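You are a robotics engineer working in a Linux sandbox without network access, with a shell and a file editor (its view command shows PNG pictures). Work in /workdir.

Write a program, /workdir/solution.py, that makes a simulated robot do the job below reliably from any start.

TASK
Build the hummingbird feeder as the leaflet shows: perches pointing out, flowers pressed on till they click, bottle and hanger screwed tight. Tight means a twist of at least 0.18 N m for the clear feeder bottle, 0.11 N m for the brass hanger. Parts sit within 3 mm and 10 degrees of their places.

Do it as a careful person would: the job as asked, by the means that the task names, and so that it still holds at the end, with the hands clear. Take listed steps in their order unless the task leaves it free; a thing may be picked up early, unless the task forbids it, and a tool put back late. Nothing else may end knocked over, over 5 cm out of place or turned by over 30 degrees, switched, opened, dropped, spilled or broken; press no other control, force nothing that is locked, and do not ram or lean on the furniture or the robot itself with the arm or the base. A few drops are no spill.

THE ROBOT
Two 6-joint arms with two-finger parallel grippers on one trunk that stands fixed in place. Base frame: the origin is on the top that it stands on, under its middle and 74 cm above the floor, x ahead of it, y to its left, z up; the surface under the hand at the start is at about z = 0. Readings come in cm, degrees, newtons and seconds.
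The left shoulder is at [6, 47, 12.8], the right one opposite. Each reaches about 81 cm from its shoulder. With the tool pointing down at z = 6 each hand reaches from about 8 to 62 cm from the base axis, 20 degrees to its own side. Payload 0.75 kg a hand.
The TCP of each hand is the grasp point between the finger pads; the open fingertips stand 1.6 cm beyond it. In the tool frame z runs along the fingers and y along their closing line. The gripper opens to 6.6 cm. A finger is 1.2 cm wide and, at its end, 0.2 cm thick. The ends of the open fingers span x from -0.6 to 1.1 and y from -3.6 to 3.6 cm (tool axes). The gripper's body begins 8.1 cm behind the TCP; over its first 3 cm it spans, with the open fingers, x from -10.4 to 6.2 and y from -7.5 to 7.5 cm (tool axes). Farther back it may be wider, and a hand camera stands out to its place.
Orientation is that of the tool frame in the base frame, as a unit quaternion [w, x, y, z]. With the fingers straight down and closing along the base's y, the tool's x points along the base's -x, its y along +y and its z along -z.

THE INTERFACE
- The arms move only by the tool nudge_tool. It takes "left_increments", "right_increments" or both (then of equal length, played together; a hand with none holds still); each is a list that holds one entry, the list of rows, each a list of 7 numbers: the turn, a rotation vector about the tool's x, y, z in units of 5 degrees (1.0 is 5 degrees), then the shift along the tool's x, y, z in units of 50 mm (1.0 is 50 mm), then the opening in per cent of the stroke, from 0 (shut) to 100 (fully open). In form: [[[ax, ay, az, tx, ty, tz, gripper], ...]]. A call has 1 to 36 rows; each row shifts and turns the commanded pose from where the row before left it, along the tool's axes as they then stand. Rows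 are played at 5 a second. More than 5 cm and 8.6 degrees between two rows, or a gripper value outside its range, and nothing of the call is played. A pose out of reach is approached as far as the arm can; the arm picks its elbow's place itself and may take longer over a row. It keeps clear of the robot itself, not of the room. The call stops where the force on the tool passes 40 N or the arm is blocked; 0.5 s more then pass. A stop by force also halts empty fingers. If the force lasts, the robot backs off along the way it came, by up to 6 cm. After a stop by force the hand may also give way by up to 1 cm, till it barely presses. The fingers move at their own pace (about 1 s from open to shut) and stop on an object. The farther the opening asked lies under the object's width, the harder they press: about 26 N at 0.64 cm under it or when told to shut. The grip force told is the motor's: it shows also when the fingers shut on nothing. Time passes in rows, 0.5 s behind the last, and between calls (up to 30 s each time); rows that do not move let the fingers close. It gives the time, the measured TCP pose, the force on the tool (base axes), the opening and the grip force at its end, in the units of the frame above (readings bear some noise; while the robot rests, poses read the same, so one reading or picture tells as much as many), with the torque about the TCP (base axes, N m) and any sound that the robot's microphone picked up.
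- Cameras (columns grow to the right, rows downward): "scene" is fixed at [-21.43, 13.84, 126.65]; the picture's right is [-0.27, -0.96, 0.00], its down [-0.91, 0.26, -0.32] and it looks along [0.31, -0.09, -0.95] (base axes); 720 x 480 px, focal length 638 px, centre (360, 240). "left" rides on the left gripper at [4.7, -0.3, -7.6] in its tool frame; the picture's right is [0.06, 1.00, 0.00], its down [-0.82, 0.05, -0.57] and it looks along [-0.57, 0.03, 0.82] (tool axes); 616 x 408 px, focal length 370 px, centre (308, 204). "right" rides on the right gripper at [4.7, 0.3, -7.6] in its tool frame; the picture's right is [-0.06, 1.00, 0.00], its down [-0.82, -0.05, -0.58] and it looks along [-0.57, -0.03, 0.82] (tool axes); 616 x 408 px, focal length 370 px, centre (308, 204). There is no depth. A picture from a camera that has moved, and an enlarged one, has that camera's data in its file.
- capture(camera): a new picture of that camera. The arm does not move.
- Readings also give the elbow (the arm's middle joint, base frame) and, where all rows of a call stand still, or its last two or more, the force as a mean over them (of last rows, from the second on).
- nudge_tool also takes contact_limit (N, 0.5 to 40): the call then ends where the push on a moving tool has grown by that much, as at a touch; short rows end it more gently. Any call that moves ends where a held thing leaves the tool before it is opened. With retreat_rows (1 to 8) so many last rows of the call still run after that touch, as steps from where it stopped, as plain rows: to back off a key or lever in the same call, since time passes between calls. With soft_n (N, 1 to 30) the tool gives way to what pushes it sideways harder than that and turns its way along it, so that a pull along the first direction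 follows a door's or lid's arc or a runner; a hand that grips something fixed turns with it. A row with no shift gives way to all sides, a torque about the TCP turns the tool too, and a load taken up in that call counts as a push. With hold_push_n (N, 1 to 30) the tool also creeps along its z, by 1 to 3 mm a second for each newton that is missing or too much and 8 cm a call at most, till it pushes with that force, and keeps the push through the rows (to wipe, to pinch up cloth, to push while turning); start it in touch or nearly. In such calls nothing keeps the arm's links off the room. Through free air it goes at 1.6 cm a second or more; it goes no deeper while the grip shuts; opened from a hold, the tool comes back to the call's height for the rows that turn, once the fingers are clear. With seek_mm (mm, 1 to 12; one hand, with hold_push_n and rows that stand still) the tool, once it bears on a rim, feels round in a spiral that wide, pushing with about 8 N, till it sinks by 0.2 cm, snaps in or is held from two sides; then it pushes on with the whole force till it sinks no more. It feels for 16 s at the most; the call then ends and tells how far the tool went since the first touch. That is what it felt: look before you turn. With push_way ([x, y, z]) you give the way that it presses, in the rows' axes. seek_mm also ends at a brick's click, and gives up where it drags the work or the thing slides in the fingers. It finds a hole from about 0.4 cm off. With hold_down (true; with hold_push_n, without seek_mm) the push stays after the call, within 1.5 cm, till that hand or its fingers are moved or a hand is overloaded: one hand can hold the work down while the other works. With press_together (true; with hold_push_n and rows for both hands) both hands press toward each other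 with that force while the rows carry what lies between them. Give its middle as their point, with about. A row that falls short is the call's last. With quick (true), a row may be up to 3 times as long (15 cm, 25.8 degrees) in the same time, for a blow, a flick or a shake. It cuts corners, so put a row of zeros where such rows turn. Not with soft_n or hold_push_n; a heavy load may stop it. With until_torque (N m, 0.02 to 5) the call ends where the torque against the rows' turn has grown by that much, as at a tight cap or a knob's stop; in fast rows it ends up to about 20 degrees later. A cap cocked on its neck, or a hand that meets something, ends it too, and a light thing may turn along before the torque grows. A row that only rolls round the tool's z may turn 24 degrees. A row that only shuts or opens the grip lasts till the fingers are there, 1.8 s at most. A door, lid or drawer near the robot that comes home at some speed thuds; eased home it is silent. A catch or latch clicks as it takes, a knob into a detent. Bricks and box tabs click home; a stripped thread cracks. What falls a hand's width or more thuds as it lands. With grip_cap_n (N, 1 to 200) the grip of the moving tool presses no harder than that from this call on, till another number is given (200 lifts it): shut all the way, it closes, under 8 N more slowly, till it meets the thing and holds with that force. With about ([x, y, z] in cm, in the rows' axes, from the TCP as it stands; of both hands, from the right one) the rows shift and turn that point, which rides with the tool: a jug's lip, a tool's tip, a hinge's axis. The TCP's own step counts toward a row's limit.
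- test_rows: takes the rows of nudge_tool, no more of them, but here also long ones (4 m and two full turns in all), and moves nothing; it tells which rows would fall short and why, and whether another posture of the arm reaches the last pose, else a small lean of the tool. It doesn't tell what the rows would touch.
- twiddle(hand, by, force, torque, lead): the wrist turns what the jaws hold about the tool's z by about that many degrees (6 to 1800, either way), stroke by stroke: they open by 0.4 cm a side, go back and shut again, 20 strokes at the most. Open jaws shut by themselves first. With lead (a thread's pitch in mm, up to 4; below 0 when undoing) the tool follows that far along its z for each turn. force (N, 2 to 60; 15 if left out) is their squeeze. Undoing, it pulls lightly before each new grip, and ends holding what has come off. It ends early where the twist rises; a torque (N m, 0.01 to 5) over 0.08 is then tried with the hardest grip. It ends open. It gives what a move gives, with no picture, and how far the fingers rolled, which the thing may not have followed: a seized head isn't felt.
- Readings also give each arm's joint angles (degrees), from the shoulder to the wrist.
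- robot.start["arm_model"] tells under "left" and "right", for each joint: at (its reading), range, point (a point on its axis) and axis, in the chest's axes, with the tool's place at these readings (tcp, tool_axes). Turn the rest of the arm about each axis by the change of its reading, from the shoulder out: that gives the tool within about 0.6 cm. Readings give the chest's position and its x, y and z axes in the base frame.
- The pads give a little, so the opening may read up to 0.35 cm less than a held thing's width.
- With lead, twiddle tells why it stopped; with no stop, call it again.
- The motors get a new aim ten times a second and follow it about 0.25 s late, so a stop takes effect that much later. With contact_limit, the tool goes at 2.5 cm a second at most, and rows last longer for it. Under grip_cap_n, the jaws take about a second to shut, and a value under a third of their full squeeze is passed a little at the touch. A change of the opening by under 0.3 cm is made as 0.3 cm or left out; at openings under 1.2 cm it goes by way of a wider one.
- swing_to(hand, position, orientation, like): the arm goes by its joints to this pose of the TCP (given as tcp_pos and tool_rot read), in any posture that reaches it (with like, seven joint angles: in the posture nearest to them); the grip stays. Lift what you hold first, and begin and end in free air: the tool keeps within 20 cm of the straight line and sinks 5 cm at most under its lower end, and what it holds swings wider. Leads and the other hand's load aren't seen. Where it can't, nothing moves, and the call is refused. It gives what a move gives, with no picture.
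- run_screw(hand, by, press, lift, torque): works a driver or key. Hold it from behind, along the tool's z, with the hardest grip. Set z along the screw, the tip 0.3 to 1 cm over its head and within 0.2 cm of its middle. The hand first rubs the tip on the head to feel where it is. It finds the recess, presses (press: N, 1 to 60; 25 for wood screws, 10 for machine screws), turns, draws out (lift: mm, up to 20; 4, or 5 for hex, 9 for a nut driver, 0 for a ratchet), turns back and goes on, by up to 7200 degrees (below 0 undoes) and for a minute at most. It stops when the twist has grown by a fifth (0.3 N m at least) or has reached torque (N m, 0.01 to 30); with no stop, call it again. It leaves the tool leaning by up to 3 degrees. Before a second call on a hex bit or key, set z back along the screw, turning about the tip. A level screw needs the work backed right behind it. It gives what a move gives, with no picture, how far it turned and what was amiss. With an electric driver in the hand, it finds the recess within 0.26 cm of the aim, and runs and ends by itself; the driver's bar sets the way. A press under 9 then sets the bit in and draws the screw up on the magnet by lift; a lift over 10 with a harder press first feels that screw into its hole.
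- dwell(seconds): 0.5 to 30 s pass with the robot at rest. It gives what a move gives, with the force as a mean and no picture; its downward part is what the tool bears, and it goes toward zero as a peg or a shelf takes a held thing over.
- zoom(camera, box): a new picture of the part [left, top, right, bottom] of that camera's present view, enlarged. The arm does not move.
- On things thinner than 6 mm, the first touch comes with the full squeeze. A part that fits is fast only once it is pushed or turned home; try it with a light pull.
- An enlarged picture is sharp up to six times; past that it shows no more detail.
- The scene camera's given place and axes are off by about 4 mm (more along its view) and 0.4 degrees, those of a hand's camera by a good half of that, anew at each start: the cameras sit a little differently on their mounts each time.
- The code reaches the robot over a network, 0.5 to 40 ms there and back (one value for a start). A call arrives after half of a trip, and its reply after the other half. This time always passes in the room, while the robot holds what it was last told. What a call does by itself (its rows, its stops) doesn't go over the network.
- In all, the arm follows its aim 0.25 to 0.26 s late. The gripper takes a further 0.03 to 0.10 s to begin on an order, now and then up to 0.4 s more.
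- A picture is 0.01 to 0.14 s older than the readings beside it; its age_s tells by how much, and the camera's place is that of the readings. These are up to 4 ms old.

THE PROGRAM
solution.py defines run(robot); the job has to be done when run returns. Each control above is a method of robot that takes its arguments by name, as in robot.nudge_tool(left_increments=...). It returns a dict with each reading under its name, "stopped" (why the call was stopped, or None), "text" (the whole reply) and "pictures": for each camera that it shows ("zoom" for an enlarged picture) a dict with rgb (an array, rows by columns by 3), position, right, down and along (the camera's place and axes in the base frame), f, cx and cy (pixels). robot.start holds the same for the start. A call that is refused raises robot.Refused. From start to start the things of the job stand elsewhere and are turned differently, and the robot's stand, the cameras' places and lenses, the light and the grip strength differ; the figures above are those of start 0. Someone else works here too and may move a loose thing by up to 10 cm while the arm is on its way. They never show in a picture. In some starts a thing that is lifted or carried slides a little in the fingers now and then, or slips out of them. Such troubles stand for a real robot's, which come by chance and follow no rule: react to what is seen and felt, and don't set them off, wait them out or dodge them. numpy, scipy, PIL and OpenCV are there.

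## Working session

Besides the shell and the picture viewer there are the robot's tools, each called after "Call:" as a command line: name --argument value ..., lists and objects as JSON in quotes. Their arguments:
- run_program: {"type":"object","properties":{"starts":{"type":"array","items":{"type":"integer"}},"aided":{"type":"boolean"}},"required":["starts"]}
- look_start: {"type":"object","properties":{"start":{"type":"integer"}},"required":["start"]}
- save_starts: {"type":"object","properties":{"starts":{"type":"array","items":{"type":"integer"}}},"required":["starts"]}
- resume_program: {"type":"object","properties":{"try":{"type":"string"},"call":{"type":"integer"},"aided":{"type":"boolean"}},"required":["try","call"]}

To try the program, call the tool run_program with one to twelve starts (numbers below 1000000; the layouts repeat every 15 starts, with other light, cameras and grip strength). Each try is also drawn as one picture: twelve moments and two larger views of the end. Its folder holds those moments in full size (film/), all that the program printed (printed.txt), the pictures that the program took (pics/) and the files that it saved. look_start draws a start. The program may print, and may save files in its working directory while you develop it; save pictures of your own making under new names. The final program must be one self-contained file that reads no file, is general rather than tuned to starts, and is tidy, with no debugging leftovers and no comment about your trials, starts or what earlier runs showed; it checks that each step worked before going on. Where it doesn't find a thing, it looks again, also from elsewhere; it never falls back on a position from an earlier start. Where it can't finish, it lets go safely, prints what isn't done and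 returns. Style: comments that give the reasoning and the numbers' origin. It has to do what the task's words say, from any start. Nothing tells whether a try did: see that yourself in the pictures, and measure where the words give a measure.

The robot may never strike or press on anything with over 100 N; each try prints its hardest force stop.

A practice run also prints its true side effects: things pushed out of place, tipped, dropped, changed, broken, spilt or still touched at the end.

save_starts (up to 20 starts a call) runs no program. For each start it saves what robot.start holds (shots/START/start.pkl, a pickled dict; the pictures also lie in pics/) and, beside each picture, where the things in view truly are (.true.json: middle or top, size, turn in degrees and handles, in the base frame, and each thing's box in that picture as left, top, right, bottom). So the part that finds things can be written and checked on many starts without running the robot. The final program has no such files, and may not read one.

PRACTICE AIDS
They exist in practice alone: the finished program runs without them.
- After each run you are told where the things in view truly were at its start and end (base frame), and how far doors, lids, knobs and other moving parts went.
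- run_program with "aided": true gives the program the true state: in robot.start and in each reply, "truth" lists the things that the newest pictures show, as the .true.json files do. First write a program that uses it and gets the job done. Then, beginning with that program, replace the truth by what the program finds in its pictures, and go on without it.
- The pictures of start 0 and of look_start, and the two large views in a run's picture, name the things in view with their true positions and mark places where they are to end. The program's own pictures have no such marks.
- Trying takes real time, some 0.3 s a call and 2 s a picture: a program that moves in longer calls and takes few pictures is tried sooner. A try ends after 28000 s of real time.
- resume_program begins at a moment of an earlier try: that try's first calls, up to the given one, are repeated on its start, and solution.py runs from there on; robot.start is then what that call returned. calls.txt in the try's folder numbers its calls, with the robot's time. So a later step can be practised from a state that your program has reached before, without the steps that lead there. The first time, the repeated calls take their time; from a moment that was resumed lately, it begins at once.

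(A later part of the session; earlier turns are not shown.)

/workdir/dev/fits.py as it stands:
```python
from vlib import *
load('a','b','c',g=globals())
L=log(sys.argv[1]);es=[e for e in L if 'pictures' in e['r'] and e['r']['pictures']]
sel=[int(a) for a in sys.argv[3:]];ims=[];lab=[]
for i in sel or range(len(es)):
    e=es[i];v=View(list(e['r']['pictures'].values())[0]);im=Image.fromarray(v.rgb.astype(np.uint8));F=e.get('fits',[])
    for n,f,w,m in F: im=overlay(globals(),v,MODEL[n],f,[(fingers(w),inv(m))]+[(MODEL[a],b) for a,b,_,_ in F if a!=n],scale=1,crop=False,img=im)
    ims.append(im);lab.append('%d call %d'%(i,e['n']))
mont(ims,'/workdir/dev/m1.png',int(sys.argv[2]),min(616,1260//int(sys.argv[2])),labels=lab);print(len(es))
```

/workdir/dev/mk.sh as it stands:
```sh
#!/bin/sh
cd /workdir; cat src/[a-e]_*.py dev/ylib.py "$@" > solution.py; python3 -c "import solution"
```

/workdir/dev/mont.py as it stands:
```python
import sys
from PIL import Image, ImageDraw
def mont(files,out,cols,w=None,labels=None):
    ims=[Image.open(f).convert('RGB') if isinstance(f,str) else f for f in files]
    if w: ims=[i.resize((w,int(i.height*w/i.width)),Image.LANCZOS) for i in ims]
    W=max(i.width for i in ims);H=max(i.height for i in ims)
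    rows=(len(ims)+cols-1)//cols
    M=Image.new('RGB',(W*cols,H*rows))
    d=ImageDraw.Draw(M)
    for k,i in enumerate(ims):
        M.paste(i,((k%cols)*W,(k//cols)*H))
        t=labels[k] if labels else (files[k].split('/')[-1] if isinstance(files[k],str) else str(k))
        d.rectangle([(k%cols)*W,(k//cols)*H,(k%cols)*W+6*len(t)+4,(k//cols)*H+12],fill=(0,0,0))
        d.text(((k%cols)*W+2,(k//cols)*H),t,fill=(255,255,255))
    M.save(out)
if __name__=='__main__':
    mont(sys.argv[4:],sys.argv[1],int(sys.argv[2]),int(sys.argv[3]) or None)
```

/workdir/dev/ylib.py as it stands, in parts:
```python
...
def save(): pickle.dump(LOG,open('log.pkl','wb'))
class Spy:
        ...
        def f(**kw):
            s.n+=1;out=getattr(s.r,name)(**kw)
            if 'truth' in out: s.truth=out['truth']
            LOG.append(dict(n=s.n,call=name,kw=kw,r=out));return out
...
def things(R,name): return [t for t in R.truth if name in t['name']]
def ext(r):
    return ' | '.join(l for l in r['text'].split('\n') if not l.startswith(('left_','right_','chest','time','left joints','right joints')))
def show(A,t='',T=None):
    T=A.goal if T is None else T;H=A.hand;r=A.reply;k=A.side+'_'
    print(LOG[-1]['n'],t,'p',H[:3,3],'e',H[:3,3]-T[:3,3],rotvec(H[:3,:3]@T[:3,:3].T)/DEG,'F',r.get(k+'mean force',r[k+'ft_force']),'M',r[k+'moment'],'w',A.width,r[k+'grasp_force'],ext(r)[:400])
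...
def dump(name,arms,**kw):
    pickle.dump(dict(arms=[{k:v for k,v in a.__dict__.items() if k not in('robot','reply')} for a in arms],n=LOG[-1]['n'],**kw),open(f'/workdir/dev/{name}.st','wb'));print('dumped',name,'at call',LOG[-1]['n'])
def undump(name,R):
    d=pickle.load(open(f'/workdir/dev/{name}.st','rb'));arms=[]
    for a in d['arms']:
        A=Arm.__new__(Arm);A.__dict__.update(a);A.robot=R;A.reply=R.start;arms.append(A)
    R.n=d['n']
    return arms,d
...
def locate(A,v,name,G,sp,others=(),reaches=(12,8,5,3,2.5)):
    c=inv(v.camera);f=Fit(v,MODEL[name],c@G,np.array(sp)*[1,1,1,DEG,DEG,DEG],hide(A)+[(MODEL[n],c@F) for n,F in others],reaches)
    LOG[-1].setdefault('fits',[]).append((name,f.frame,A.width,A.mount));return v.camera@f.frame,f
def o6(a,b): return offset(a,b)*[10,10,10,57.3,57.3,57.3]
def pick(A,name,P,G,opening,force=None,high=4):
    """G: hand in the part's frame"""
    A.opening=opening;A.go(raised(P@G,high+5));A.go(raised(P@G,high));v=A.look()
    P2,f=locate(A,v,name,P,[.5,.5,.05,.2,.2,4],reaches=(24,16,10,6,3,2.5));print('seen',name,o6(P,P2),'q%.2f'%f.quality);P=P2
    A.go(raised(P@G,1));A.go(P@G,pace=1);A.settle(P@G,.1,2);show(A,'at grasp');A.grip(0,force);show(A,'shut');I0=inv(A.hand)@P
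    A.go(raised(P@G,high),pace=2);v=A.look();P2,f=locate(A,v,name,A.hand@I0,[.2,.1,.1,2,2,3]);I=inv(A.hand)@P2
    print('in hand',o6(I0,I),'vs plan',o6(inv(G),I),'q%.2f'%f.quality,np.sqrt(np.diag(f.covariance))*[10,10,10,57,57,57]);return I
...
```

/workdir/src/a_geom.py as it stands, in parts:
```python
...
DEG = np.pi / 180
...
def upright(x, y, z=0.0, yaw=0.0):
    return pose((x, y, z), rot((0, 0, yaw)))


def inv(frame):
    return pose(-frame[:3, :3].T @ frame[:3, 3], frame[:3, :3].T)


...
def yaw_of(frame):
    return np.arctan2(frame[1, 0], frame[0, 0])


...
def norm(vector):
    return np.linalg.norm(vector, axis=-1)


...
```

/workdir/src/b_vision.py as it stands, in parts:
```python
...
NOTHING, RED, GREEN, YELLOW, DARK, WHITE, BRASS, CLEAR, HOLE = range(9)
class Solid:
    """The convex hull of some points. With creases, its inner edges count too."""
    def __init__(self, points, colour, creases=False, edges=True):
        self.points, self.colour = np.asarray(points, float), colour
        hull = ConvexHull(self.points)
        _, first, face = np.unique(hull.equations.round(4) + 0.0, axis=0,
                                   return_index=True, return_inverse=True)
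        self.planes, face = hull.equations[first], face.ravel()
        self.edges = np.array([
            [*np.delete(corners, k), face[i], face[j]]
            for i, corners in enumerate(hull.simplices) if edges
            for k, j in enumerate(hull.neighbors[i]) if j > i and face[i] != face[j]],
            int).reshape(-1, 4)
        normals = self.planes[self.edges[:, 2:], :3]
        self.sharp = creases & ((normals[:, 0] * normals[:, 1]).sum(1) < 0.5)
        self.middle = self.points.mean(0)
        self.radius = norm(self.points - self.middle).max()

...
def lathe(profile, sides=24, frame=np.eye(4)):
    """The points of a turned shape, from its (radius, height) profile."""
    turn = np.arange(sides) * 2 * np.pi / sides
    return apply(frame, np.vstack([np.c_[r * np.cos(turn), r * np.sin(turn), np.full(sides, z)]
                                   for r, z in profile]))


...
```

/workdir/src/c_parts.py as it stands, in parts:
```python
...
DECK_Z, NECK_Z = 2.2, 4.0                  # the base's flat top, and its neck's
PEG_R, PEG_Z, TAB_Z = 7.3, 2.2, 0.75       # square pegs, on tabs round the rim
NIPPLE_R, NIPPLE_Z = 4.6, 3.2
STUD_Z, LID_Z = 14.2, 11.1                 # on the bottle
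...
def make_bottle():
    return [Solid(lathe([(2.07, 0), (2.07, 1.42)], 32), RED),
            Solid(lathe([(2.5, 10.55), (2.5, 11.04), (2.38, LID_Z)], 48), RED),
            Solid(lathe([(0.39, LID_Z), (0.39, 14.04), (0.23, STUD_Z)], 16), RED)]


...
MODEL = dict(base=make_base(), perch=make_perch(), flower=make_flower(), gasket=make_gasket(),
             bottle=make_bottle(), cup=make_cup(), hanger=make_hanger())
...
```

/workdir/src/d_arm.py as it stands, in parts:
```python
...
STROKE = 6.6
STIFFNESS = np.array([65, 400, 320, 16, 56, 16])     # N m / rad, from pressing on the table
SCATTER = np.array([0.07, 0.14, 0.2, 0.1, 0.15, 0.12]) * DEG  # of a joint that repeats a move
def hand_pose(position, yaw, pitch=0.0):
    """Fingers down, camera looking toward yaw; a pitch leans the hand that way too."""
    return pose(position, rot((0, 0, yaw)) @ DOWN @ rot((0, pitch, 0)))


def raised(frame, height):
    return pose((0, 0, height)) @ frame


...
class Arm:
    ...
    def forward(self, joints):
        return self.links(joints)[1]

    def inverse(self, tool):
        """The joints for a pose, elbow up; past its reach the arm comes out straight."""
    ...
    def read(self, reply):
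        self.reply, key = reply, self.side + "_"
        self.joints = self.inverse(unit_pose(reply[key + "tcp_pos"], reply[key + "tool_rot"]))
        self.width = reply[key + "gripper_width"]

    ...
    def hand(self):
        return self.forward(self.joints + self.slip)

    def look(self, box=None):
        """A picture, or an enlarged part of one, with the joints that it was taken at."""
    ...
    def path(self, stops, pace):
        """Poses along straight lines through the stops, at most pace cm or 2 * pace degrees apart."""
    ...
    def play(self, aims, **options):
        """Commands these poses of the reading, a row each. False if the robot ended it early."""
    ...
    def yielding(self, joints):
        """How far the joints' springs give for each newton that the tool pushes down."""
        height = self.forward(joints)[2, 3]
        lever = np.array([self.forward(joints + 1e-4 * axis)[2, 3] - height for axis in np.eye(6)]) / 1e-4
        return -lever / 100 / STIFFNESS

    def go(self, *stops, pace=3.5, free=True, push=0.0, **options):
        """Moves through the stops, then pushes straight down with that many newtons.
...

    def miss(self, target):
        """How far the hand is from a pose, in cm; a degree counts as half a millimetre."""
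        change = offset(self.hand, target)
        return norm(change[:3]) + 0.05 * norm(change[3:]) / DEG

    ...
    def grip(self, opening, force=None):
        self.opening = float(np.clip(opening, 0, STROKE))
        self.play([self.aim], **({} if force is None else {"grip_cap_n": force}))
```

View /workdir/dev/m1.png

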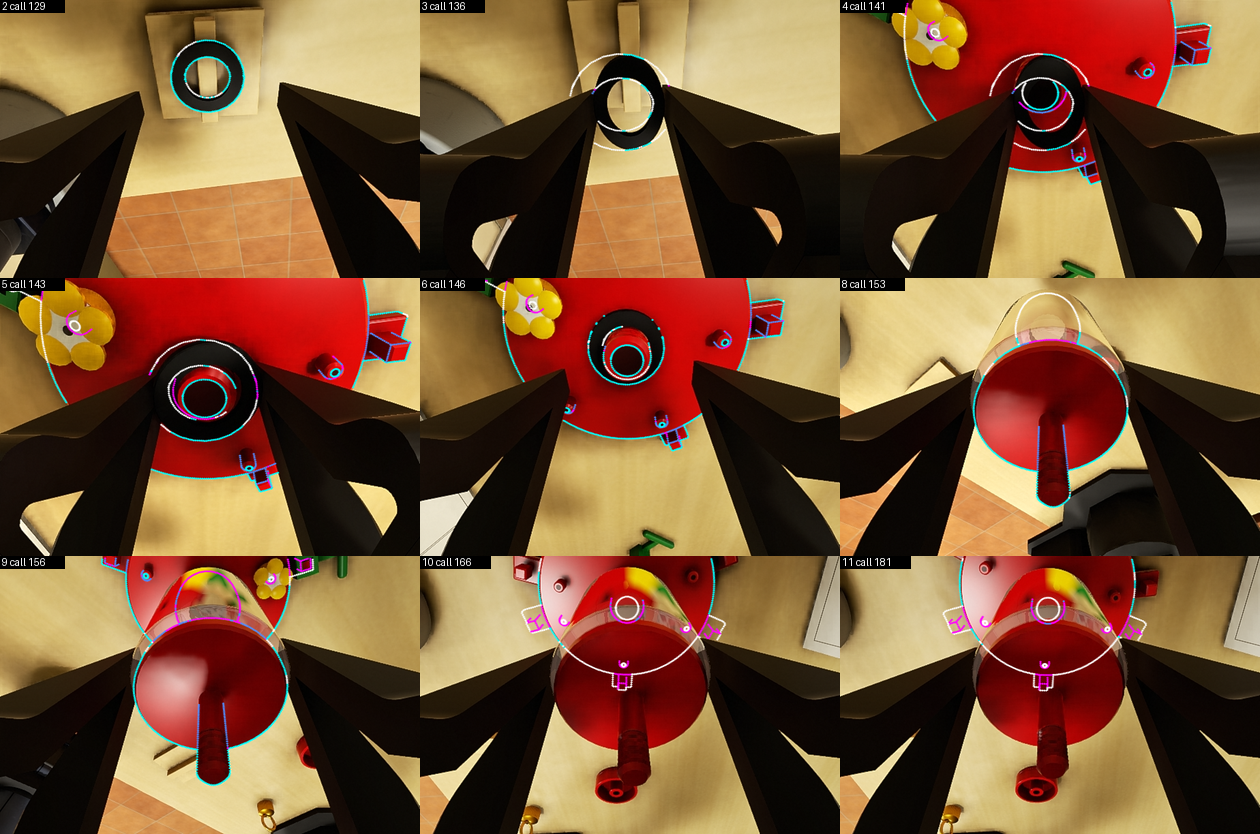

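```bash
cd /workdir
python3 - <<'E'
s=open('src/d_arm.py').read()
a=s.index('    def go(');b=s.index('    def miss(')
s=s[:a]+'''    def go(self, *stops, pace=3.5, **options):
        """Moves through free air, and learns from where the joints come to rest."""
        start = at = self.joints
        command, aims, travel = self.inverse(self.aim), [], np.zeros(6)
        for tool in self.path([self.hand, *stops], pace):
            wanted = self.inverse(tool) - self.slip
            # Turning a joint round costs more accuracy than a tiny step gains.
            moves = ((wanted - at) * self.way > 0) | (np.abs(wanted - at) > 0.25 * self.lag[:, 1])
            way = np.where(moves, np.sign(wanted - at), self.way)
            travel = np.where(way == self.way, travel, 0) + moves * np.abs(wanted - at)
            at, self.way = np.where(moves, wanted, at), way
            command = np.where(moves, at + self.lag[:, 0] + way * self.lag[:, 1], command)
            aims.append(self.forward(command))
        self.goal, self.push = stops[-1], 0.0
        if not self.play(aims, **options):
            return False
        self.lag_spread[:, 0, 0] += (0.03 * DEG) ** 2 + (0.006 * norm((at - start)[:3])) ** 2
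        for j in np.flatnonzero(travel > 0.2 * self.lag[:, 1]):
            seen, spread = np.array([1, self.way[j]]), self.lag_spread[j]
            gain = spread @ seen / (seen @ spread @ seen + SCATTER[j] ** 2)
            self.lag[j] += gain * (command[j] - self.joints[j] - seen @ self.lag[j])
            spread -= np.outer(gain, seen @ spread)
        return True

    def lean(self, push, *stops, pace=0.3, **options):
        """A move in touch: on from the last goal through the stops, then a straight push (N).

        The joints keep their present friction allowance, so that no jolt arises.
        """
        give = self.yielding(self.joints)
        lead = self.inverse(self.aim) - self.inverse(self.goal) - self.push * give
        joints = [self.inverse(tool) for tool in self.path([self.goal, *stops], pace)] if stops else []
        forces = [self.push] * len(joints)
        if push != self.push or not stops:
            forces += [*np.linspace(self.push, push, int(abs(push - self.push) / 4) + 2)[1:], push, push]
        self.goal, self.push = (self.goal, *stops)[-1], push
        joints += [self.inverse(self.goal)] * (len(forces) - len(joints))
        return self.play([self.forward(q + lead + force * give) for q, force in zip(joints, forces)], **options)

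'''+s[b:]
open('src/d_arm.py','w').write(s)
E
cat > dev/y7.py <<'E'
def run(robot):
    R=Spy(robot);(L,A),d=undump('s5',R);W,I,S=d['W'],d['I'],d['S']
    def rel():
        R.capture(camera='right');b,c=things(R,'base'),things(R,'bottle');return (b[0]['yaw'],b[0]['centre'],c[0]['yaw'],c[0]['centre']) if b and c else None
    try:
        B=raised(W@S,-.77);A.lean(12,B@inv(I));show(A,'down');done=0;print(rel());M=0;out=[]
        for stroke in range(5):
            a=0
            while a<300:
                da=60 if done<600 else 15;a+=da;done+=da;T=B@upright(0,0,-.3*a/360*(done<800),-a*DEG)@inv(I)
                A.lean(12,T,pace=4 if da>20 else 1.5);A.lean(12);r=A.reply;M=r['right_moment'][2];lag=(A.inverse(A.aim)-A.joints)[5]/DEG
                print(done,'z %.2f M %.2f lag %.2f'%((A.hand@I)[2,3],M,lag),r['right_mean force'],ext(r),rel() if da<20 and a%30==0 else '')
                if M>1.3 or 'heard' in r['text']: return
                if M>.27 and not out: out.append(1);dump('s6',[L,A],W=W,I=I,S=S,B=B,a=a)
            print(rel());B[2,3]-=.3*a/360*(done<800);A.lean(0);A.grip(6.6);A.lean(0,B@inv(I),pace=4);A.grip(0);A.lean(12)
    finally: save()
E
dev/mk.sh dev/y7.py
```

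```text
(no output)
```

Call:
resume_program --try "013_start0" --call 156 --aided true

```text
start 0: the program ran to its end; ended at 518 s after 207 calls; force stops 0; side effects: hf bottle is still touched; picture: runs/014_start0/film.png
truly, at the start (base frame, cm): feeder base middle [17.6, 4.3, 2.0], turned -81.0 degrees; green perch middle [18.2, 21.4, 0.8], turned -127.0 degrees; green perch middle [20.5, 30.3, 0.8], turned -82.0 degrees; green perch middle [19.7, 37.2, 0.8], turned -117.0 degrees; green perch middle [25.6, 22.0, 0.8], turned -97.0 degrees; green perch middle [27.3, 30.9, 0.8], turned -88.0 degrees; black gasket middle [4.1, -14.1, 2.0], turned -96.0 degrees; red ant guard cup middle [17.8, -24.1, 1.0], turned -79.0 degrees; yellow flower middle [4.1, 16.2, 0.8], turned -125.0 degrees; yellow flower middle [10.9, 30.8, 0.8], turned -80.0 degrees; yellow flower middle [-2.5, 32.1, 0.8], turned -96.0 degrees; yellow flower middle [3.9, 21.7, 0.8], turned -123.0 degrees; yellow flower middle [1.5, 27.5, 0.8], turned -105.0 degrees; clear feeder bottle middle [19.0, -15.3, 7.1], turned -120.0 degrees; brass hanger middle [5.0, -30.2, 2.1], turned -73.0 degrees; leaflet middle [43.6, 15.5, 13.3], turned -85.0 degrees
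truly, at the end (base frame, cm): feeder base middle [20.8, -1.2, 2.0], turned 88.0 degrees; green perch middle [18.2, 21.4, 0.8], turned -127.0 degrees; green perch middle [20.5, 30.3, 0.8], turned -82.0 degrees; green perch middle [19.7, 37.2, 0.8], turned -117.0 degrees; green perch middle [13.5, 4.1, 1.6], turned 142.0 degrees; green perch middle [27.3, 30.9, 0.8], turned -88.0 degrees; red ant guard cup middle [17.8, -24.1, 1.0], turned -79.0 degrees; yellow flower middle [4.1, 16.2, 0.8], turned -125.0 degrees; yellow flower middle [16.7, 1.7, 3.0], turned 142.0 degrees; yellow flower middle [-2.5, 32.1, 0.8], turned -96.0 degrees; yellow flower middle [3.9, 21.7, 0.8], turned -123.0 degrees; yellow flower middle [1.5, 27.5, 0.8], turned -105.0 degrees; clear feeder bottle middle [20.3, -1.2, 9.7], turned -170.0 degrees; brass hanger middle [5.0, -30.2, 2.1], turned -73.0 degrees; gasket rest middle [4.1, -14.2, 0.9], turned -96.0 degrees; leaflet middle [43.6, 15.5, 13.3], turned -85.0 degrees
3.31 M 0.26 lag -2.25 [0.35, 0.59, 7.62]  (171.0, [20.3, -0.1, 2.0], -85.0, [20.2, -0.6, 9.7])
1065 z 3.29 M 0.22 lag -2.19 [-1.72, -6.13, 4.79]  
1080 z 3.30 M 0.31 lag -2.97 [2.26, 7.0, 11.56]  (142.0, [20.8, -0.3, 2.0], -114.0, [20.5, -0.7, 9.7])
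1095 z 3.30 M 0.26 lag -2.38 [2.84, 7.03, 12.61]  
1110 z 3.27 M 0.25 lag -2.55 [3.2, 6.5, 12.19]  (111.0, [21.2, -0.7, 2.0], -145.0, [20.7, -0.8, 9.7])
1125 z 3.25 M 0.33 lag -2.72 [2.5, 7.09, 12.58]  
1140 z 3.24 M 0.23 lag -2.19 [0.66, -0.66, 9.1]  (81.0, [21.2, -1.1, 2.0], -175.0, [20.6, -1.0, 9.7])
1155 z 3.24 M 0.30 lag -2.69 [3.08, 6.92, 12.84]  
1170 z 3.22 M 0.30 lag -2.38 [0.56, -1.0, 9.08]  (52.0, [21.0, -1.5, 2.0], 155.0, [20.6, -1.1, 9.7])
1185 z 3.20 M 0.37 lag -2.79 [2.36, 6.29, 12.52]  
1200 z 3.20 M 0.17 lag -1.90 [-2.47, -8.87, 3.31]  (22.0, [20.6, -1.7, 2.0], 125.0, [20.4, -1.2, 9.7])
(22.0, [20.6, -1.7, 2.0], 125.0, [20.4, -1.2, 9.7])
1215 z 3.46 M 0.25 lag -1.95 [1.23, 2.93, 13.15]  
1230 z 3.44 M 0.28 lag -2.13 [-0.37, -4.22, 8.53]  (-6.0, [20.0, -1.6, 2.0], 97.0, [20.1, -1.1, 9.7])
1245 z 3.43 M 0.22 lag -2.13 [-0.69, -2.8, 9.2]  
1260 z 3.41 M 0.21 lag -2.06 [-2.81, -9.88, 5.1]  (-35.0, [19.7, -1.3, 2.0], 68.0, [20.0, -0.9, 9.7])
1275 z 3.36 M 0.24 lag -2.12 [-1.42, -4.4, 6.92]  
1290 z 3.34 M 0.25 lag -2.36 [-1.06, -4.49, 6.75]  (-64.0, [19.5, -1.0, 2.0], 39.0, [20.0, -0.8, 9.7])
1305 z 3.34 M 0.28 lag -2.52 [0.56, 2.39, 9.37]  
1320 z 3.32 M 0.27 lag -2.40 [0.07, 0.97, 7.74]  (-93.0, [19.5, -0.7, 2.0], 10.0, [20.1, -0.7, 9.7])
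1335 z 3.30 M 0.27 lag -2.45 [0.29, 0.7, 8.04]  
1350 z 3.28 M 0.28 lag -2.29 [0.38, 0.12, 7.44]  (-123.0, [19.8, -0.3, 2.0], -20.0, [20.2, -0.6, 9.7])
1365 z 3.24 M 0.28 lag -2.63 [0.24, 0.96, 7.59]  
1380 z 3.26 M 0.32 lag -3.20 [2.36, 5.95, 11.42]  (-151.0, [20.2, -0.2, 2.0], -49.0, [20.4, -0.7, 9.7])
1395 z 3.24 M 0.27 lag -2.79 [4.11, 10.73, 13.66]  
1410 z 3.24 M 0.27 lag -2.75 [0.56, 0.12, 9.48]  (179.0, [20.4, -0.4, 2.0], -79.0, [20.4, -0.9, 9.7])
1425 z 3.21 M 0.33 lag -2.67 [0.35, -0.84, 9.14]  
1440 z 3.20 M 0.24 lag -2.40 [1.54, 4.06, 9.6]  (149.0, [20.9, -0.6, 2.0], -109.0, [20.6, -1.0, 9.7])
1455 z 3.19 M 0.21 lag -2.84 [-0.37, -2.67, 6.74]  
1470 z 3.17 M 0.23 lag -2.50 [1.75, 3.43, 9.37]  (119.0, [21.0, -0.9, 2.0], -139.0, [20.5, -1.1, 9.7])
1485 z 3.17 M 0.27 lag -2.39 [-0.75, -3.79, 6.44]  
1500 z 3.16 M 0.25 lag -2.39 [-0.93, -3.39, 6.02]  (89.0, [20.9, -1.3, 2.0], -169.0, [20.4, -1.3, 9.7])
(89.0, [20.9, -1.3, 2.0], -169.0, [20.4, -1.3, 9.7])
```

```bash
cd /workdir; head -44 runs/014_start0/printed.txt | cut -c1-150
```

```text
157 down p [20.6  -0.93 14.7 ] e [-0.02  0.13  1.12] [ 1.76 -0.72 -0.14] F [3.27, 10.1, 17.03] M [-0.2, 0.16, 0.0] w 5.42 26.1 
(-81.0, [19.7, -1.2, 2.0], -120.0, [20.7, -0.8, 11.5])
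60 z 4.31 M 0.02 lag -0.55 [-0.66, -5.83, 13.06]  
120 z 3.97 M 0.06 lag -0.72 [3.28, 6.06, 15.56]  
180 z 3.24 M 0.03 lag -0.75 [0.53, -0.4, 7.68]  
240 z 3.11 M 0.04 lag -0.59 [3.14, 8.93, 11.78]  
300 z 3.05 M 0.02 lag -0.52 [-0.3, -1.95, 4.94]  
(-84.0, [20.0, -1.3, 2.0], -59.0, [20.5, -1.2, 10.2])
360 z 3.58 M 0.06 lag -0.56 [-2.41, -8.87, 6.58]  
420 z 3.54 M 0.08 lag -0.35 [2.27, 6.88, 14.98]  
480 z 3.43 M 0.04 lag -0.76 [1.32, 7.37, 16.26]  
540 z 3.37 M 0.06 lag -0.48 [0.93, 5.42, 12.04]  
600 z 3.32 M 0.01 lag -0.35 [0.78, 4.05, 11.49]  
(-86.0, [19.9, -1.2, 2.0], 2.0, [20.4, -1.1, 10.0])
615 z 3.31 M 0.06 lag -0.41 [-0.09, -2.03, 10.09]  
630 z 3.29 M 0.05 lag -0.70 [-0.84, -3.19, 8.23]  (-86.0, [19.8, -1.1, 2.0], -27.0, [20.3, -1.1, 10.0])
645 z 3.27 M 0.05 lag -0.47 [-0.45, -2.85, 9.09]  
660 z 3.25 M 0.07 lag -0.60 [-1.96, -10.69, 6.31]  (-86.0, [19.8, -1.1, 2.0], -58.0, [20.3, -1.1, 9.9])
675 z 3.24 M 0.10 lag -0.62 [-2.95, -10.35, 4.91]  
690 z 3.26 M 0.07 lag -0.51 [0.66, 2.01, 11.65]  (-87.0, [19.7, -0.9, 2.0], -87.0, [20.2, -0.9, 9.9])
705 z 3.22 M 0.04 lag -0.85 [0.27, 1.73, 11.5]  
720 z 3.20 M 0.06 lag -0.58 [-0.27, 1.27, 11.65]  (-88.0, [19.7, -0.8, 2.0], -117.0, [20.2, -0.8, 9.9])
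735 z 3.19 M 0.06 lag -0.54 [-0.03, 2.28, 11.03]  
750 z 3.16 M 0.05 lag -0.73 [1.46, 7.41, 14.4]  (-88.0, [19.7, -0.7, 2.0], -147.0, [20.2, -0.7, 9.9])
765 z 3.14 M 0.05 lag -0.66 [1.78, 8.22, 14.64]  
780 z 3.13 M 0.06 lag -0.85 [1.04, 7.18, 11.62]  (-88.0, [19.7, -0.7, 2.0], -177.0, [20.2, -0.7, 9.8])
795 z 3.08 M 0.03 lag -0.94 [1.17, 7.91, 12.21]  
810 z 3.08 M 0.00 lag -0.77 [0.61, 5.93, 10.27]  (-88.0, [19.7, -0.8, 2.0], 153.0, [20.3, -0.8, 9.8])
825 z 3.04 M 0.05 lag -0.55 [0.26, 2.95, 7.44]  
840 z 3.06 M 0.05 lag -0.67 [-1.78, -4.13, 4.94]  (-89.0, [19.8, -0.9, 2.0], 122.0, [20.4, -0.9, 9.8])
855 z 3.03 M 0.03 lag -0.58 [0.46, 2.36, 7.48]  
870 z 3.02 M 0.03 lag -0.70 [-1.87, -6.19, 2.31]  (-89.0, [19.9, -1.1, 2.0], 92.0, [20.4, -1.1, 9.8])
885 z 3.01 M 0.04 lag -0.58 [0.61, 1.56, 5.21]  
900 z 3.00 M 0.07 lag -0.75 [-0.86, -4.16, 4.86]  (-89.0, [19.9, -1.2, 2.0], 62.0, [20.4, -1.2, 9.7])
(-89.0, [19.9, -1.2, 2.0], 62.0, [20.4, -1.2, 9.7])
915 z 3.46 M 0.06 lag -0.56 [-1.1, -4.08, 8.05]  
930 z 3.43 M 0.08 lag -0.79 [-0.38, -3.17, 8.7]  (-89.0, [19.8, -1.2, 2.0], 33.0, [20.4, -1.1, 9.7])
945 z 3.41 M 0.19 lag -1.80 [-1.02, -6.57, 6.09]  
960 z 3.39 M 0.31 lag -2.66 [1.27, 0.24, 11.0]  (-102.0, [19.7, -1.0, 2.0], 5.0, [20.2, -1.1, 9.7])
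dumped s6 at call 259
975 z 3.40 M 0.08 lag -1.10 [-2.2, -7.08, 3.92]  
990 z 3.39 M 0.27 lag -2.23 [-1.32, -4.51, 6.45]  (-131.0, [19.6, -0.4, 2.0], -25.0, [20.0, -0.8, 9.7])
1005 z 3.37 M 0.33 lag -2.25 [1.06, 2.9, 9.73]  
1020 z 3.35 M 0.23 lag -1.97 [0.95, 2.69, 9.94]  (-160.0, [19.9, -0.2, 2.0], -55.0, [20.0, -0.7, 9.7])
```

```bash
cd /workdir
sed -i 's/STIFFNESS = np.array(\[65, 400, 320, 16, 56, 16\])/STIFFNESS = np.array([65, 400, 320, 16, 56, 7])/' src/d_arm.py
cat > dev/y8.py <<'E'
def run(robot):
    R=Spy(robot);(L,A),d=undump('s6',R);W,I,S,B,a=d['W'],d['I'],d['S'],d['B'],d['a']
    def rel(n='bottle'):
        R.capture(camera='right');b,c=things(R,'base'),things(R,n);return (b[0]['yaw'],(c[0]['yaw']-b[0]['yaw'])%360,c[0]['centre']) if b and c else None
    def rep(t,n=None):
        r=A.reply;print(t,'z %.2f M %.2f lag %.2f'%((A.hand@I)[2,3],r['right_moment'][2],(A.inverse(A.aim)-A.joints)[5]/DEG),r['right_ft_force'],ext(r),rel(n) if n else '')
    try:
        A.lean(0);A.grip(6.6);A.go(raised(A.hand,2));A.go(B@inv(I));A.grip(0)
        for push,angles in ((20,(10,20,30,40)),(30,(50,60,70))):
            A.lean(push)
            for a in angles: A.lean(push,B@upright(0,0,0,-a*DEG)@inv(I),pace=1);rep(a,'bottle')
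        A.lean(0);A.grip(6.6);A.go(raised(A.hand,8));v=A.look();print(rel());T,f=locate(A,v,'bottle',upright(*B[:2,3],2.6),[.4,.4,.2,.3,.3,.01]);print(T[:3,3],f.quality)
        P=upright(17.8,-24.1,0,1.2);G=hand_pose((-.3,0,1.62+.7),0,0)
        A.go(raised(A.hand,1),raised(P@G,18));I=pick(A,'cup',P,G,6.6,10);S=upright(0,0,STUD_Z,1.2-yaw_of(T))
        def both2(name,I,T,t):
            v=A.look();P,f=locate(A,v,name,A.hand@I,[.05,.03,.1,1,1,1]);T2,g=locate(A,v,'bottle',T,[.2,.2,.1,.2,.2,.01],[(name,P)]);print(t,'dI',o6(I,inv(A.hand)@P),'dT',o6(T,T2),f.quality,g.quality,'rel',o6(T2@S,P));return inv(A.hand)@P,T2
        A.go(raised(P@G,19));A.go(raised(T@S@inv(I),2.5));A.go(raised(T@S@inv(I),.6),pace=1);I,_=both2('cup',I,T,'hover')
        for h in (-.6,-1.5,-3): A.lean(0,raised(T@S@inv(I),h));show(A,'cup %.1f'%h)
        A.lean(6);show(A,'push');A.look();A.lean(0);A.grip(6.6);A.go(raised(A.hand,7));A.look();print(things(R,'cup'))
        P=upright(5,-30.2,0,-73*DEG+np.pi);G=hand_pose((-.3,0,1.62+.45),0,0)
        A.go(raised(P@G,20));I=pick(A,'hanger',P,G,4.4,200);S=upright(0,0,STUD_Z,4-yaw_of(T))
        A.go(raised(P@G,19));A.go(raised(T@S@inv(I),2.5));A.go(raised(T@S@inv(I),.6),pace=1);I,_=both2('hanger',I,T,'hover');dump('s7',[L,A],W=W,I=I,S=S,T=T)
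        B=raised(T@S,-.6);A.lean(4,B@inv(I));rep('down','hanger')
        for a in range(60,301,60): A.lean(4,B@upright(0,0,0,-a*DEG)@inv(I),pace=4);rep(a,'hanger')
    finally: save()
E
dev/mk.sh dev/y8.py; cd dev; python3 mont.py m2.png 3 420 ../runs/013_start0/film/*{08,09}*.png $(ls ../runs/014_start0/pics/*right.png | head -4) 2>&1 | tail -1; ls ../runs/014_start0/pics | head -8; ls ../runs/014_start0/film
```

```text
189_right.json
189_right.png
192_right.json
192_right.png
204_right.json
204_right.png
223_right.json
223_right.png
00_159s.png
01_179s.png
02_199s.png
03_224s.png
04_252s.png
05_284s.png
06_316s.png
07_352s.png
08_392s.png
09_437s.png
10_487s.png
11_518s.png
```

Call:
resume_program --try "014_start0" --call 259 --aided true

```text
start 0: the program ran to its end; ended at 471 s after 76 calls; force stops 0; side effects: hf hanger is still touched; picture: runs/015_start0/film.png
truly, at the start (base frame, cm): feeder base middle [17.6, 4.3, 2.0], turned -81.0 degrees; green perch middle [18.2, 21.4, 0.8], turned -127.0 degrees; green perch middle [20.5, 30.3, 0.8], turned -82.0 degrees; green perch middle [19.7, 37.2, 0.8], turned -117.0 degrees; green perch middle [25.6, 22.0, 0.8], turned -97.0 degrees; green perch middle [27.3, 30.9, 0.8], turned -88.0 degrees; black gasket middle [4.1, -14.1, 2.0], turned -96.0 degrees; red ant guard cup middle [17.8, -24.1, 1.0], turned -79.0 degrees; yellow flower middle [4.1, 16.2, 0.8], turned -125.0 degrees; yellow flower middle [10.9, 30.8, 0.8], turned -80.0 degrees; yellow flower middle [-2.5, 32.1, 0.8], turned -96.0 degrees; yellow flower middle [3.9, 21.7, 0.8], turned -123.0 degrees; yellow flower middle [1.5, 27.5, 0.8], turned -105.0 degrees; clear feeder bottle middle [19.0, -15.3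, 7.1], turned -120.0 degrees; brass hanger middle [5.0, -30.2, 2.1], turned -73.0 degrees; leaflet middle [43.6, 15.5, 13.3], turned -85.0 degrees
truly, at the end (base frame, cm): feeder base middle [19.4, 2.2, 2.0], turned -159.0 degrees; green perch middle [18.2, 21.4, 0.8], turned -127.0 degrees; green perch middle [20.5, 30.3, 0.8], turned -82.0 degrees; green perch middle [19.7, 37.2, 0.8], turned -117.0 degrees; green perch middle [17.4, -6.7, 1.6], turned -105.0 degrees; green perch middle [27.3, 30.9, 0.8], turned -88.0 degrees; red ant guard cup middle [31.7, 2.0, 1.0], turned 168.0 degrees; yellow flower middle [4.1, 16.2, 0.8], turned -125.0 degrees; yellow flower middle [18.5, -2.8, 3.0], turned -104.0 degrees; yellow flower middle [-2.5, 32.1, 0.8], turned -96.0 degrees; yellow flower middle [3.9, 21.7, 0.8], turned -123.0 degrees; yellow flower middle [1.5, 27.5, 0.8], turned -105.0 degrees; clear feeder bottle middle [19.6, 1.7, 9.7], turned -56.0 degrees; brass hanger middle [20.3, -1.8, 18.4], turned 104.0 degrees; gasket rest middle [4.1, -14.2, 0.9], turned -96.0 degrees; leaflet middle [43.6, 15.5, 13.3], turned -85.0 degrees
2.22  0.    0.08  0.43] q0.69
292 at grasp p [ 17.23 -24.59   2.09] e [-0.03 -0.06 -0.01] [0.   0.27 0.1 ] F [-0.1, 1.0, 4.3] M [-0.26, 0.07, 0.08] w 6.6 0.1 
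293 shut p [ 17.3  -24.63   2.02] e [ 0.04 -0.11 -0.07] [-0.09 -0.07 -0.48] F [1.34, 2.13, 4.06] M [-0.25, 0.2, 0.03] w 5.21 9.9 
in hand [ 0.51 -1.05 -0.54  0.16  0.5  -0.49] vs plan [ 1.4  -0.19  0.21  0.25  0.45 -0.01] q0.86 [0.11 0.09 0.13 0.33 0.22 1.64]
hover dI [ 0.08 -0.01 -0.09  0.02 -0.09 -0.02] dT [-0.29  1.59  0.07 -0.03 -0.01 -0.  ] 0.715734325213498 0.0070653406577182555 rel [-1.12 -0.98  4.09 -0.05 -0.19 -0.16]
300 cup -0.6 p [20.14 -1.76 18.86] e [ 0.04 -0.05  0.27] [ 0.49 -0.24 -0.13] F [3.5, 14.3, 6.1] M [-0.27, 0.07, -0.03] w 5.21 9.8 
301 cup -1.5 p [20.13 -1.77 18.84] e [ 0.03 -0.06  1.15] [ 1.5  -0.54 -0.15] F [3.3, 11.7, 11.1] M [-0.28, 0.12, -0.03] w 5.21 10.0 
302 cup -3.0 p [20.11 -1.79 18.76] e [ 0.01 -0.08  2.57] [ 2.99 -0.95  0.04] F [-0.1, 1.4, 21.4] M [-0.32, 0.18, 0.01] w 5.21 10.0 
303 push p [20.11 -1.79 18.75] e [ 0.01 -0.08  2.56] [ 3.21 -1.08 -0.12] F [0.06, 0.35, 23.27] M [-0.12, 0.22, 0.04] w 5.21 10.0 
[{'name': 'red ant guard cup', 'centre': [33.4, 2.2, 1.9], 'size': [5.4, 5.4, 2.0], 'yaw': 178.0, 'tilt': 152, 'foot_top_z': [-0.5, 4.4]}]
seen hanger [ 2.25  5.18 -0.06 -0.03 -0.02 -1.06] q0.97
316 at grasp p [  4.54 -30.49   2.16] e [ 0.02 -0.07  0.09] [ 0.17 -0.2   0.23] F [-1.5, 6.2, -4.0] M [0.29, 0.03, 0.05] w 4.31 0.1 
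317 shut p [  4.56 -30.49   2.2 ] e [ 0.05 -0.06  0.13] [ 0.21  0.24 -0.02] F [-1.33, 7.34, -1.59] M [0.07, -0.02, 0.03] w 2.26 26.2 
in hand [ 0.14 -0.37  0.13  0.44  0.72  1.74] vs plan [ 0.75 -0.17 -1.22  0.27  0.99  1.76] q0.91 [0.26 0.14 0.43 0.26 0.69 0.55]
hover dI [ 0.56 -0.02  1.55 -0.19  0.05 -0.56] dT [-1.04  0.72  0.01 -0.01 -0.01 -0.  ] 0.4907563110253243 0.05789964917018694 rel [-0.7   1.48  3.47 -0.18 -0.34 -0.51]
dumped s7 at call 323
down z 16.85 M -0.02 lag -0.03 [3.2, 9.1, 8.4]  (-159.0, 208.0, [20.5, -1.1, 18.8])
60 z 15.98 M -0.01 lag 0.00 [2.3, 9.5, 5.6] stopped in row 9 (right hand): the held thing left the tool; the commanded pose is now the measured one (-159.0, 144.0, [20.4, -1.2, 18.0])
120 z 15.66 M -0.05 lag 0.16 [3.5, 9.3, 2.1]  (-159.0, 83.0, [20.3, -0.6, 17.8])
180 z 15.44 M 0.00 lag -0.01 [4.2, 13.1, 3.3]  (-159.0, 24.0, [20.8, -0.8, 17.6])
240 z 16.14 M 0.03 lag -0.14 [-3.2, -13.6, -5.1]  (-159.0, 324.0, [20.9, -1.5, 18.4])
300 z 16.19 M 0.03 lag 0.13 [-4.3, -13.1, -5.9]  (-159.0, 263.0, [20.3, -1.8, 18.4])
```

```bash
cd /workdir; head -16 runs/015_start0/printed.txt | cut -c1-200; cd dev; python3 fits.py 015 3 7 9 10 11 12 13 14 15 16
```

```text
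10 z 2.89 M 0.50 lag -4.18 [1.1, 2.3, 19.9]  (-109.0, 105.0, [20.3, -1.1, 9.7])
20 z 2.86 M 0.50 lag -3.51 [-0.5, -4.0, 17.6]  (-119.0, 105.0, [20.2, -1.1, 9.7])
30 z 2.84 M 0.49 lag -3.42 [-1.0, -10.3, 16.1]  (-128.0, 104.0, [20.1, -1.2, 9.7])
40 z 2.82 M 0.59 lag -4.08 [-0.7, -4.1, 17.2]  (-137.0, 104.0, [20.0, -1.1, 9.7])
50 z 2.76 M 0.63 lag -4.04 [-0.4, -1.3, 25.1]  (-146.0, 104.0, [20.0, -1.1, 9.7])
60 z 2.54 M 0.62 lag -4.18 [0.1, -1.2, 23.5]  (-150.0, 103.0, [19.9, -1.1, 9.7])
70 z 2.40 M 0.63 lag -4.13 [2.5, 4.0, 25.3]  (-157.0, 103.0, [19.7, -1.0, 9.7])
(-159.0, 102.0, [19.7, -0.9, 9.7])
[20.31 -1.3   2.68] 0.12437379345679157
seen cup [-2.93  3.53 -2.22  0.    0.08  0.43] q0.69
292 at grasp p [ 17.23 -24.59   2.09] e [-0.03 -0.06 -0.01] [0.   0.27 0.1 ] F [-0.1, 1.0, 4.3] M [-0.26, 0.07, 0.08] w 6.6 0.1 
293 shut p [ 17.3  -24.63   2.02] e [ 0.04 -0.11 -0.07] [-0.09 -0.07 -0.48] F [1.34, 2.13, 4.06] M [-0.25, 0.2, 0.03] w 5.21 9.9 
in hand [ 0.51 -1.05 -0.54  0.16  0.5  -0.49] vs plan [ 1.4  -0.19  0.21  0.25  0.45 -0.01] q0.86 [0.11 0.09 0.13 0.33 0.22 1.64]
hover dI [ 0.08 -0.01 -0.09  0.02 -0.09 -0.02] dT [-0.29  1.59  0.07 -0.03 -0.01 -0.  ] 0.715734325213498 0.0070653406577182555 rel [-1.12 -0.98  4.09 -0.05 -0.19 -0.16]
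300 cup -0.6 p [20.14 -1.76 18.86] e [ 0.04 -0.05  0.27] [ 0.49 -0.24 -0.13] F [3.5, 14.3, 6.1] M [-0.27, 0.07, -0.03] w 5.21 9.8 
301 cup -1.5 p [20.13 -1.77 18.84] e [ 0.03 -0.06  1.15] [ 1.5  -0.54 -0.15] F [3.3, 11.7, 11.1] M [-0.28, 0.12, -0.03] w 5.21 10.0 
23
```

View /workdir/dev/m1.png

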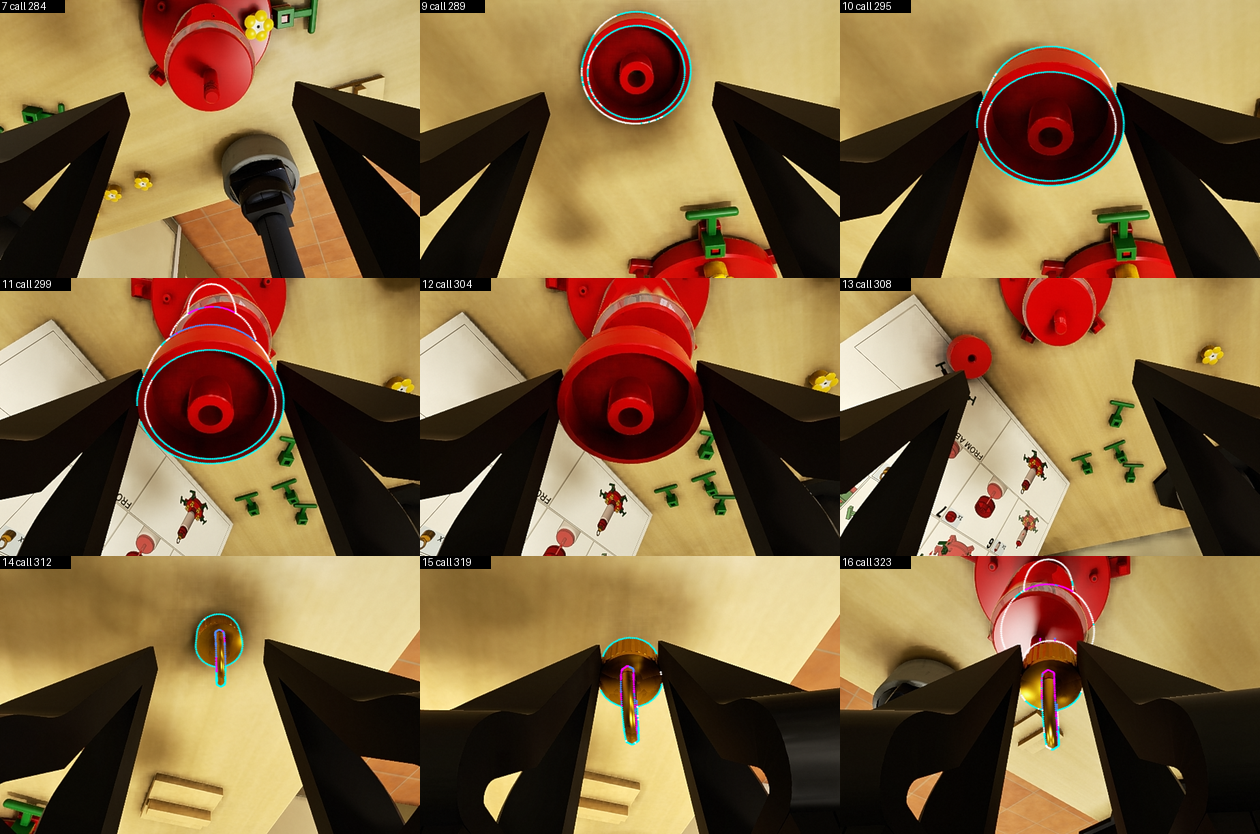

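```bash
cd /workdir
python3 - <<'E'
s=open('src/c_parts.py').read()
s=s.replace("""            Solid(lathe([(2.5, 10.55)""","""            Solid(lathe([(2.07, 1.42), (2.8, 3.2), (2.8, 10.2), (2.5, 10.55)], 48), CLEAR),
            Solid(lathe([(2.5, 10.55)""")
s=s.replace("PEG_R, PEG_Z, TAB_Z = 7.3, 2.2, 0.75","PEG_R, PEG_Z, TAB_Z = 7.3, 2.2, 0.78")
s=s.replace("""self.colour = np.asarray(points, float), colour""","")
open('src/c_parts.py','w').write(s)
E
cat > dev/y9.py <<'E'
MODEL['feeder']=MODEL['base']+[Solid(s.points+(0,0,2.6),s.colour) for s in MODEL['bottle']]
def run(robot):
    R=Spy(robot);(L,A),d=undump('s6',R);W,I,S,B,a=d['W'],d['I'],d['S'],d['B'],d['a']
    def rel(n='bottle'):
        R.capture(camera='right');b,c=things(R,'bottle'),things(R,n);return (b[0]['yaw'],(c[0]['yaw']-b[0]['yaw'])%360,c[0]['centre'],c[0]['tilt']) if b and c else None
    def rep(t,n=None):
        r=A.reply;print(t,'z %.2f M %.2f lag %.2f'%((A.hand@I)[2,3],r['right_moment'][2],(A.inverse(A.aim)-A.joints)[5]/DEG),r['right_ft_force'],ext(r),rel(n) if n else '')
    try:
        A.lean(0);A.grip(6.6);A.go(raised(A.hand,8));A.go(hand_pose(B[:3,3]+(-1,-5,19),1.2));v=A.look();T=upright(*B[:2,3],0,(things(R,'base')[0]['yaw']-18)*DEG)
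        T,f=locate(A,v,'feeder',T,[.6,.6,.1,.2,.2,2],reaches=(24,16,10,6,3,2.5));print(T[:3,3],f.quality)
        P=upright(17.8,-24.1,0,1.2);G=hand_pose((-.3,0,1.62+.7),0,0)
        A.go(raised(P@G,20));I=pick(A,'cup',P,G,6.6,10);S=upright(0,0,2.6+STUD_Z,1.2-yaw_of(T))
        def both2(name,I,T,t):
            v=A.look();P,f=locate(A,v,name,A.hand@I,[.05,.03,.1,1,1,1]);T2,g=locate(A,v,'feeder',T,[.2,.2,.1,.2,.2,1],[(name,P)]);print(t,'dI',o6(I,inv(A.hand)@P),'dT',o6(T,T2),'%.2f %.2f'%(f.quality,g.quality),'rel',o6(T2@S,P));return inv(A.hand)@P,T2
        A.go(raised(P@G,19));A.go(raised(T@S@inv(I),2.5));A.go(raised(T@S@inv(I),.6),pace=1);I,T=both2('cup',I,T,'hover')
        for h in (-.6,-1.5,-3.1):
            A.lean(0,raised(T@S@inv(I),h));show(A,'cup %.1f'%h)
            if A.hand[2,3]-A.goal[2,3]>.5: return
        A.lean(6);show(A,'push');A.look();A.lean(0);A.grip(6.6);A.go(raised(A.hand,7));A.look();print(things(R,'cup'))
        P=upright(5,-30.2,0,-73*DEG+np.pi);G=hand_pose((-.3,0,1.62+.45),0,0)
        A.go(raised(P@G,20));I=pick(A,'hanger',P,G,4.4,200);S=upright(0,0,2.6+STUD_Z,4-yaw_of(T))
        A.go(raised(P@G,19));A.go(raised(T@S@inv(I),2.5));A.go(raised(T@S@inv(I),.6),pace=1);I,T=both2('hanger',I,T,'hover');dump('s7',[L,A],W=W,I=I,S=S,T=T)
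        B=raised(T@S,-.6);A.lean(4,B@inv(I));rep('down','hanger')
        for stroke in range(5):
            for a in range(100,301,100): A.lean(6,B@upright(0,0,0,-a*DEG)@inv(I),pace=4);rep(a,'hanger')
            if A.reply['right_moment'][2]>.14: break
            B[2,3]=(A.hand@I)[2,3];A.lean(0,B@upright(0,0,0,-a*DEG)@inv(I));A.grip(3.6);A.lean(0,B@inv(I),pace=4);A.grip(0);A.lean(6);dump('s8%d'%stroke,[L,A],W=W,I=I,S=S,T=T,B=B)
    finally: save()
E
dev/mk.sh dev/y9.py; sed -i "s/^L=log/MODEL['feeder']=MODEL['base']+[Solid(s.points+(0,0,2.6),s.colour) for s in MODEL['bottle']]\nL=log/" dev/fits.py
```

```text
(no output)
```

Call:
resume_program --try "014_start0" --call 259 --aided true

```text
start 0: the program ran to its end; ended at 404 s after 20 calls; force stops 0; side effects: hf moat is still touched; picture: runs/016_start0/film.png
truly, at the start (base frame, cm): feeder base middle [17.6, 4.3, 2.0], turned -81.0 degrees; green perch middle [18.2, 21.4, 0.8], turned -127.0 degrees; green perch middle [20.5, 30.3, 0.8], turned -82.0 degrees; green perch middle [19.7, 37.2, 0.8], turned -117.0 degrees; green perch middle [25.6, 22.0, 0.8], turned -97.0 degrees; green perch middle [27.3, 30.9, 0.8], turned -88.0 degrees; black gasket middle [4.1, -14.1, 2.0], turned -96.0 degrees; red ant guard cup middle [17.8, -24.1, 1.0], turned -79.0 degrees; yellow flower middle [4.1, 16.2, 0.8], turned -125.0 degrees; yellow flower middle [10.9, 30.8, 0.8], turned -80.0 degrees; yellow flower middle [-2.5, 32.1, 0.8], turned -96.0 degrees; yellow flower middle [3.9, 21.7, 0.8], turned -123.0 degrees; yellow flower middle [1.5, 27.5, 0.8], turned -105.0 degrees; clear feeder bottle middle [19.0, -15.3, 7.1], turned -120.0 degrees; brass hanger middle [5.0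, -30.2, 2.1], turned -73.0 degrees; leaflet middle [43.6, 15.5, 13.3], turned -85.0 degrees
truly, at the end (base frame, cm): feeder base middle [19.6, -0.8, 2.0], turned -104.0 degrees; green perch middle [18.2, 21.4, 0.8], turned -127.0 degrees; green perch middle [20.5, 30.3, 0.8], turned -82.0 degrees; green perch middle [19.7, 37.2, 0.8], turned -117.0 degrees; green perch middle [25.8, -7.5, 1.6], turned -50.0 degrees; green perch middle [27.3, 30.9, 0.8], turned -88.0 degrees; red ant guard cup middle [20.1, -0.9, 17.1], turned -78.0 degrees; yellow flower middle [4.1, 16.2, 0.8], turned -125.0 degrees; yellow flower middle [23.1, -4.5, 3.0], turned -49.0 degrees; yellow flower middle [-2.5, 32.1, 0.8], turned -96.0 degrees; yellow flower middle [3.9, 21.7, 0.8], turned -123.0 degrees; yellow flower middle [1.5, 27.5, 0.8], turned -105.0 degrees; clear feeder bottle middle [20.1, -0.9, 9.7], turned 2.0 degrees; brass hanger middle [5.0, -30.2, 2.1], turned -73.0 degrees; gasket rest middle [4.1, -14.2, 0.9], turned -96.0 degrees; leaflet middle [43.6, 15.5, 13.3], turned -85.0 degrees
[19.99 -1.15 -0.04] 0.8246580623159158
seen cup [-2.97  3.41 -2.24 -0.01  0.09 -0.33] q0.73
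270 at grasp p [ 17.23 -24.59   2.14] e [-0.03 -0.06  0.05] [-0.24 -0.03 -0.13] F [2.1, 0.4, 5.1] M [-0.25, 0.14, -0.02] w 6.6 0.0 
271 shut p [ 17.17 -24.66   1.97] e [-0.1  -0.13 -0.13] [-0.    0.27  0.12] F [0.91, 2.02, 4.71] M [-0.34, 0.02, 0.03] w 5.21 9.1 
in hand [ 0.49  0.24 -0.72  0.16  0.51 -0.64] vs plan [ 2.06 -0.3   0.6  -0.09  0.4  -0.76] q0.86 [0.11 0.08 0.13 0.32 0.21 1.63]
hover dI [ 0.08 -0.03  0.03  0.03  0.08 -0.05] dT [-0.18  0.18  0.02 -0.09 -0.04  0.15] 0.73 0.82 rel [ 1.56  2.25  2.33 -0.09  0.5  -0.24]
278 cup -0.6 p [19.87 -1.46 18.66] e [-0.    0.15  0.25] [ 0.19 -0.14 -0.22] F [3.9, 13.7, 7.9] M [-0.27, 0.08, -0.02] w 5.21 8.4 
279 cup -1.5 p [19.87 -1.52 18.13] e [-0.    0.09  0.61] [ 0.57 -0.3  -0.35] F [0.8, 4.7, 4.1] M [-0.24, 0.11, 0.01] w 5.18 9.2
```

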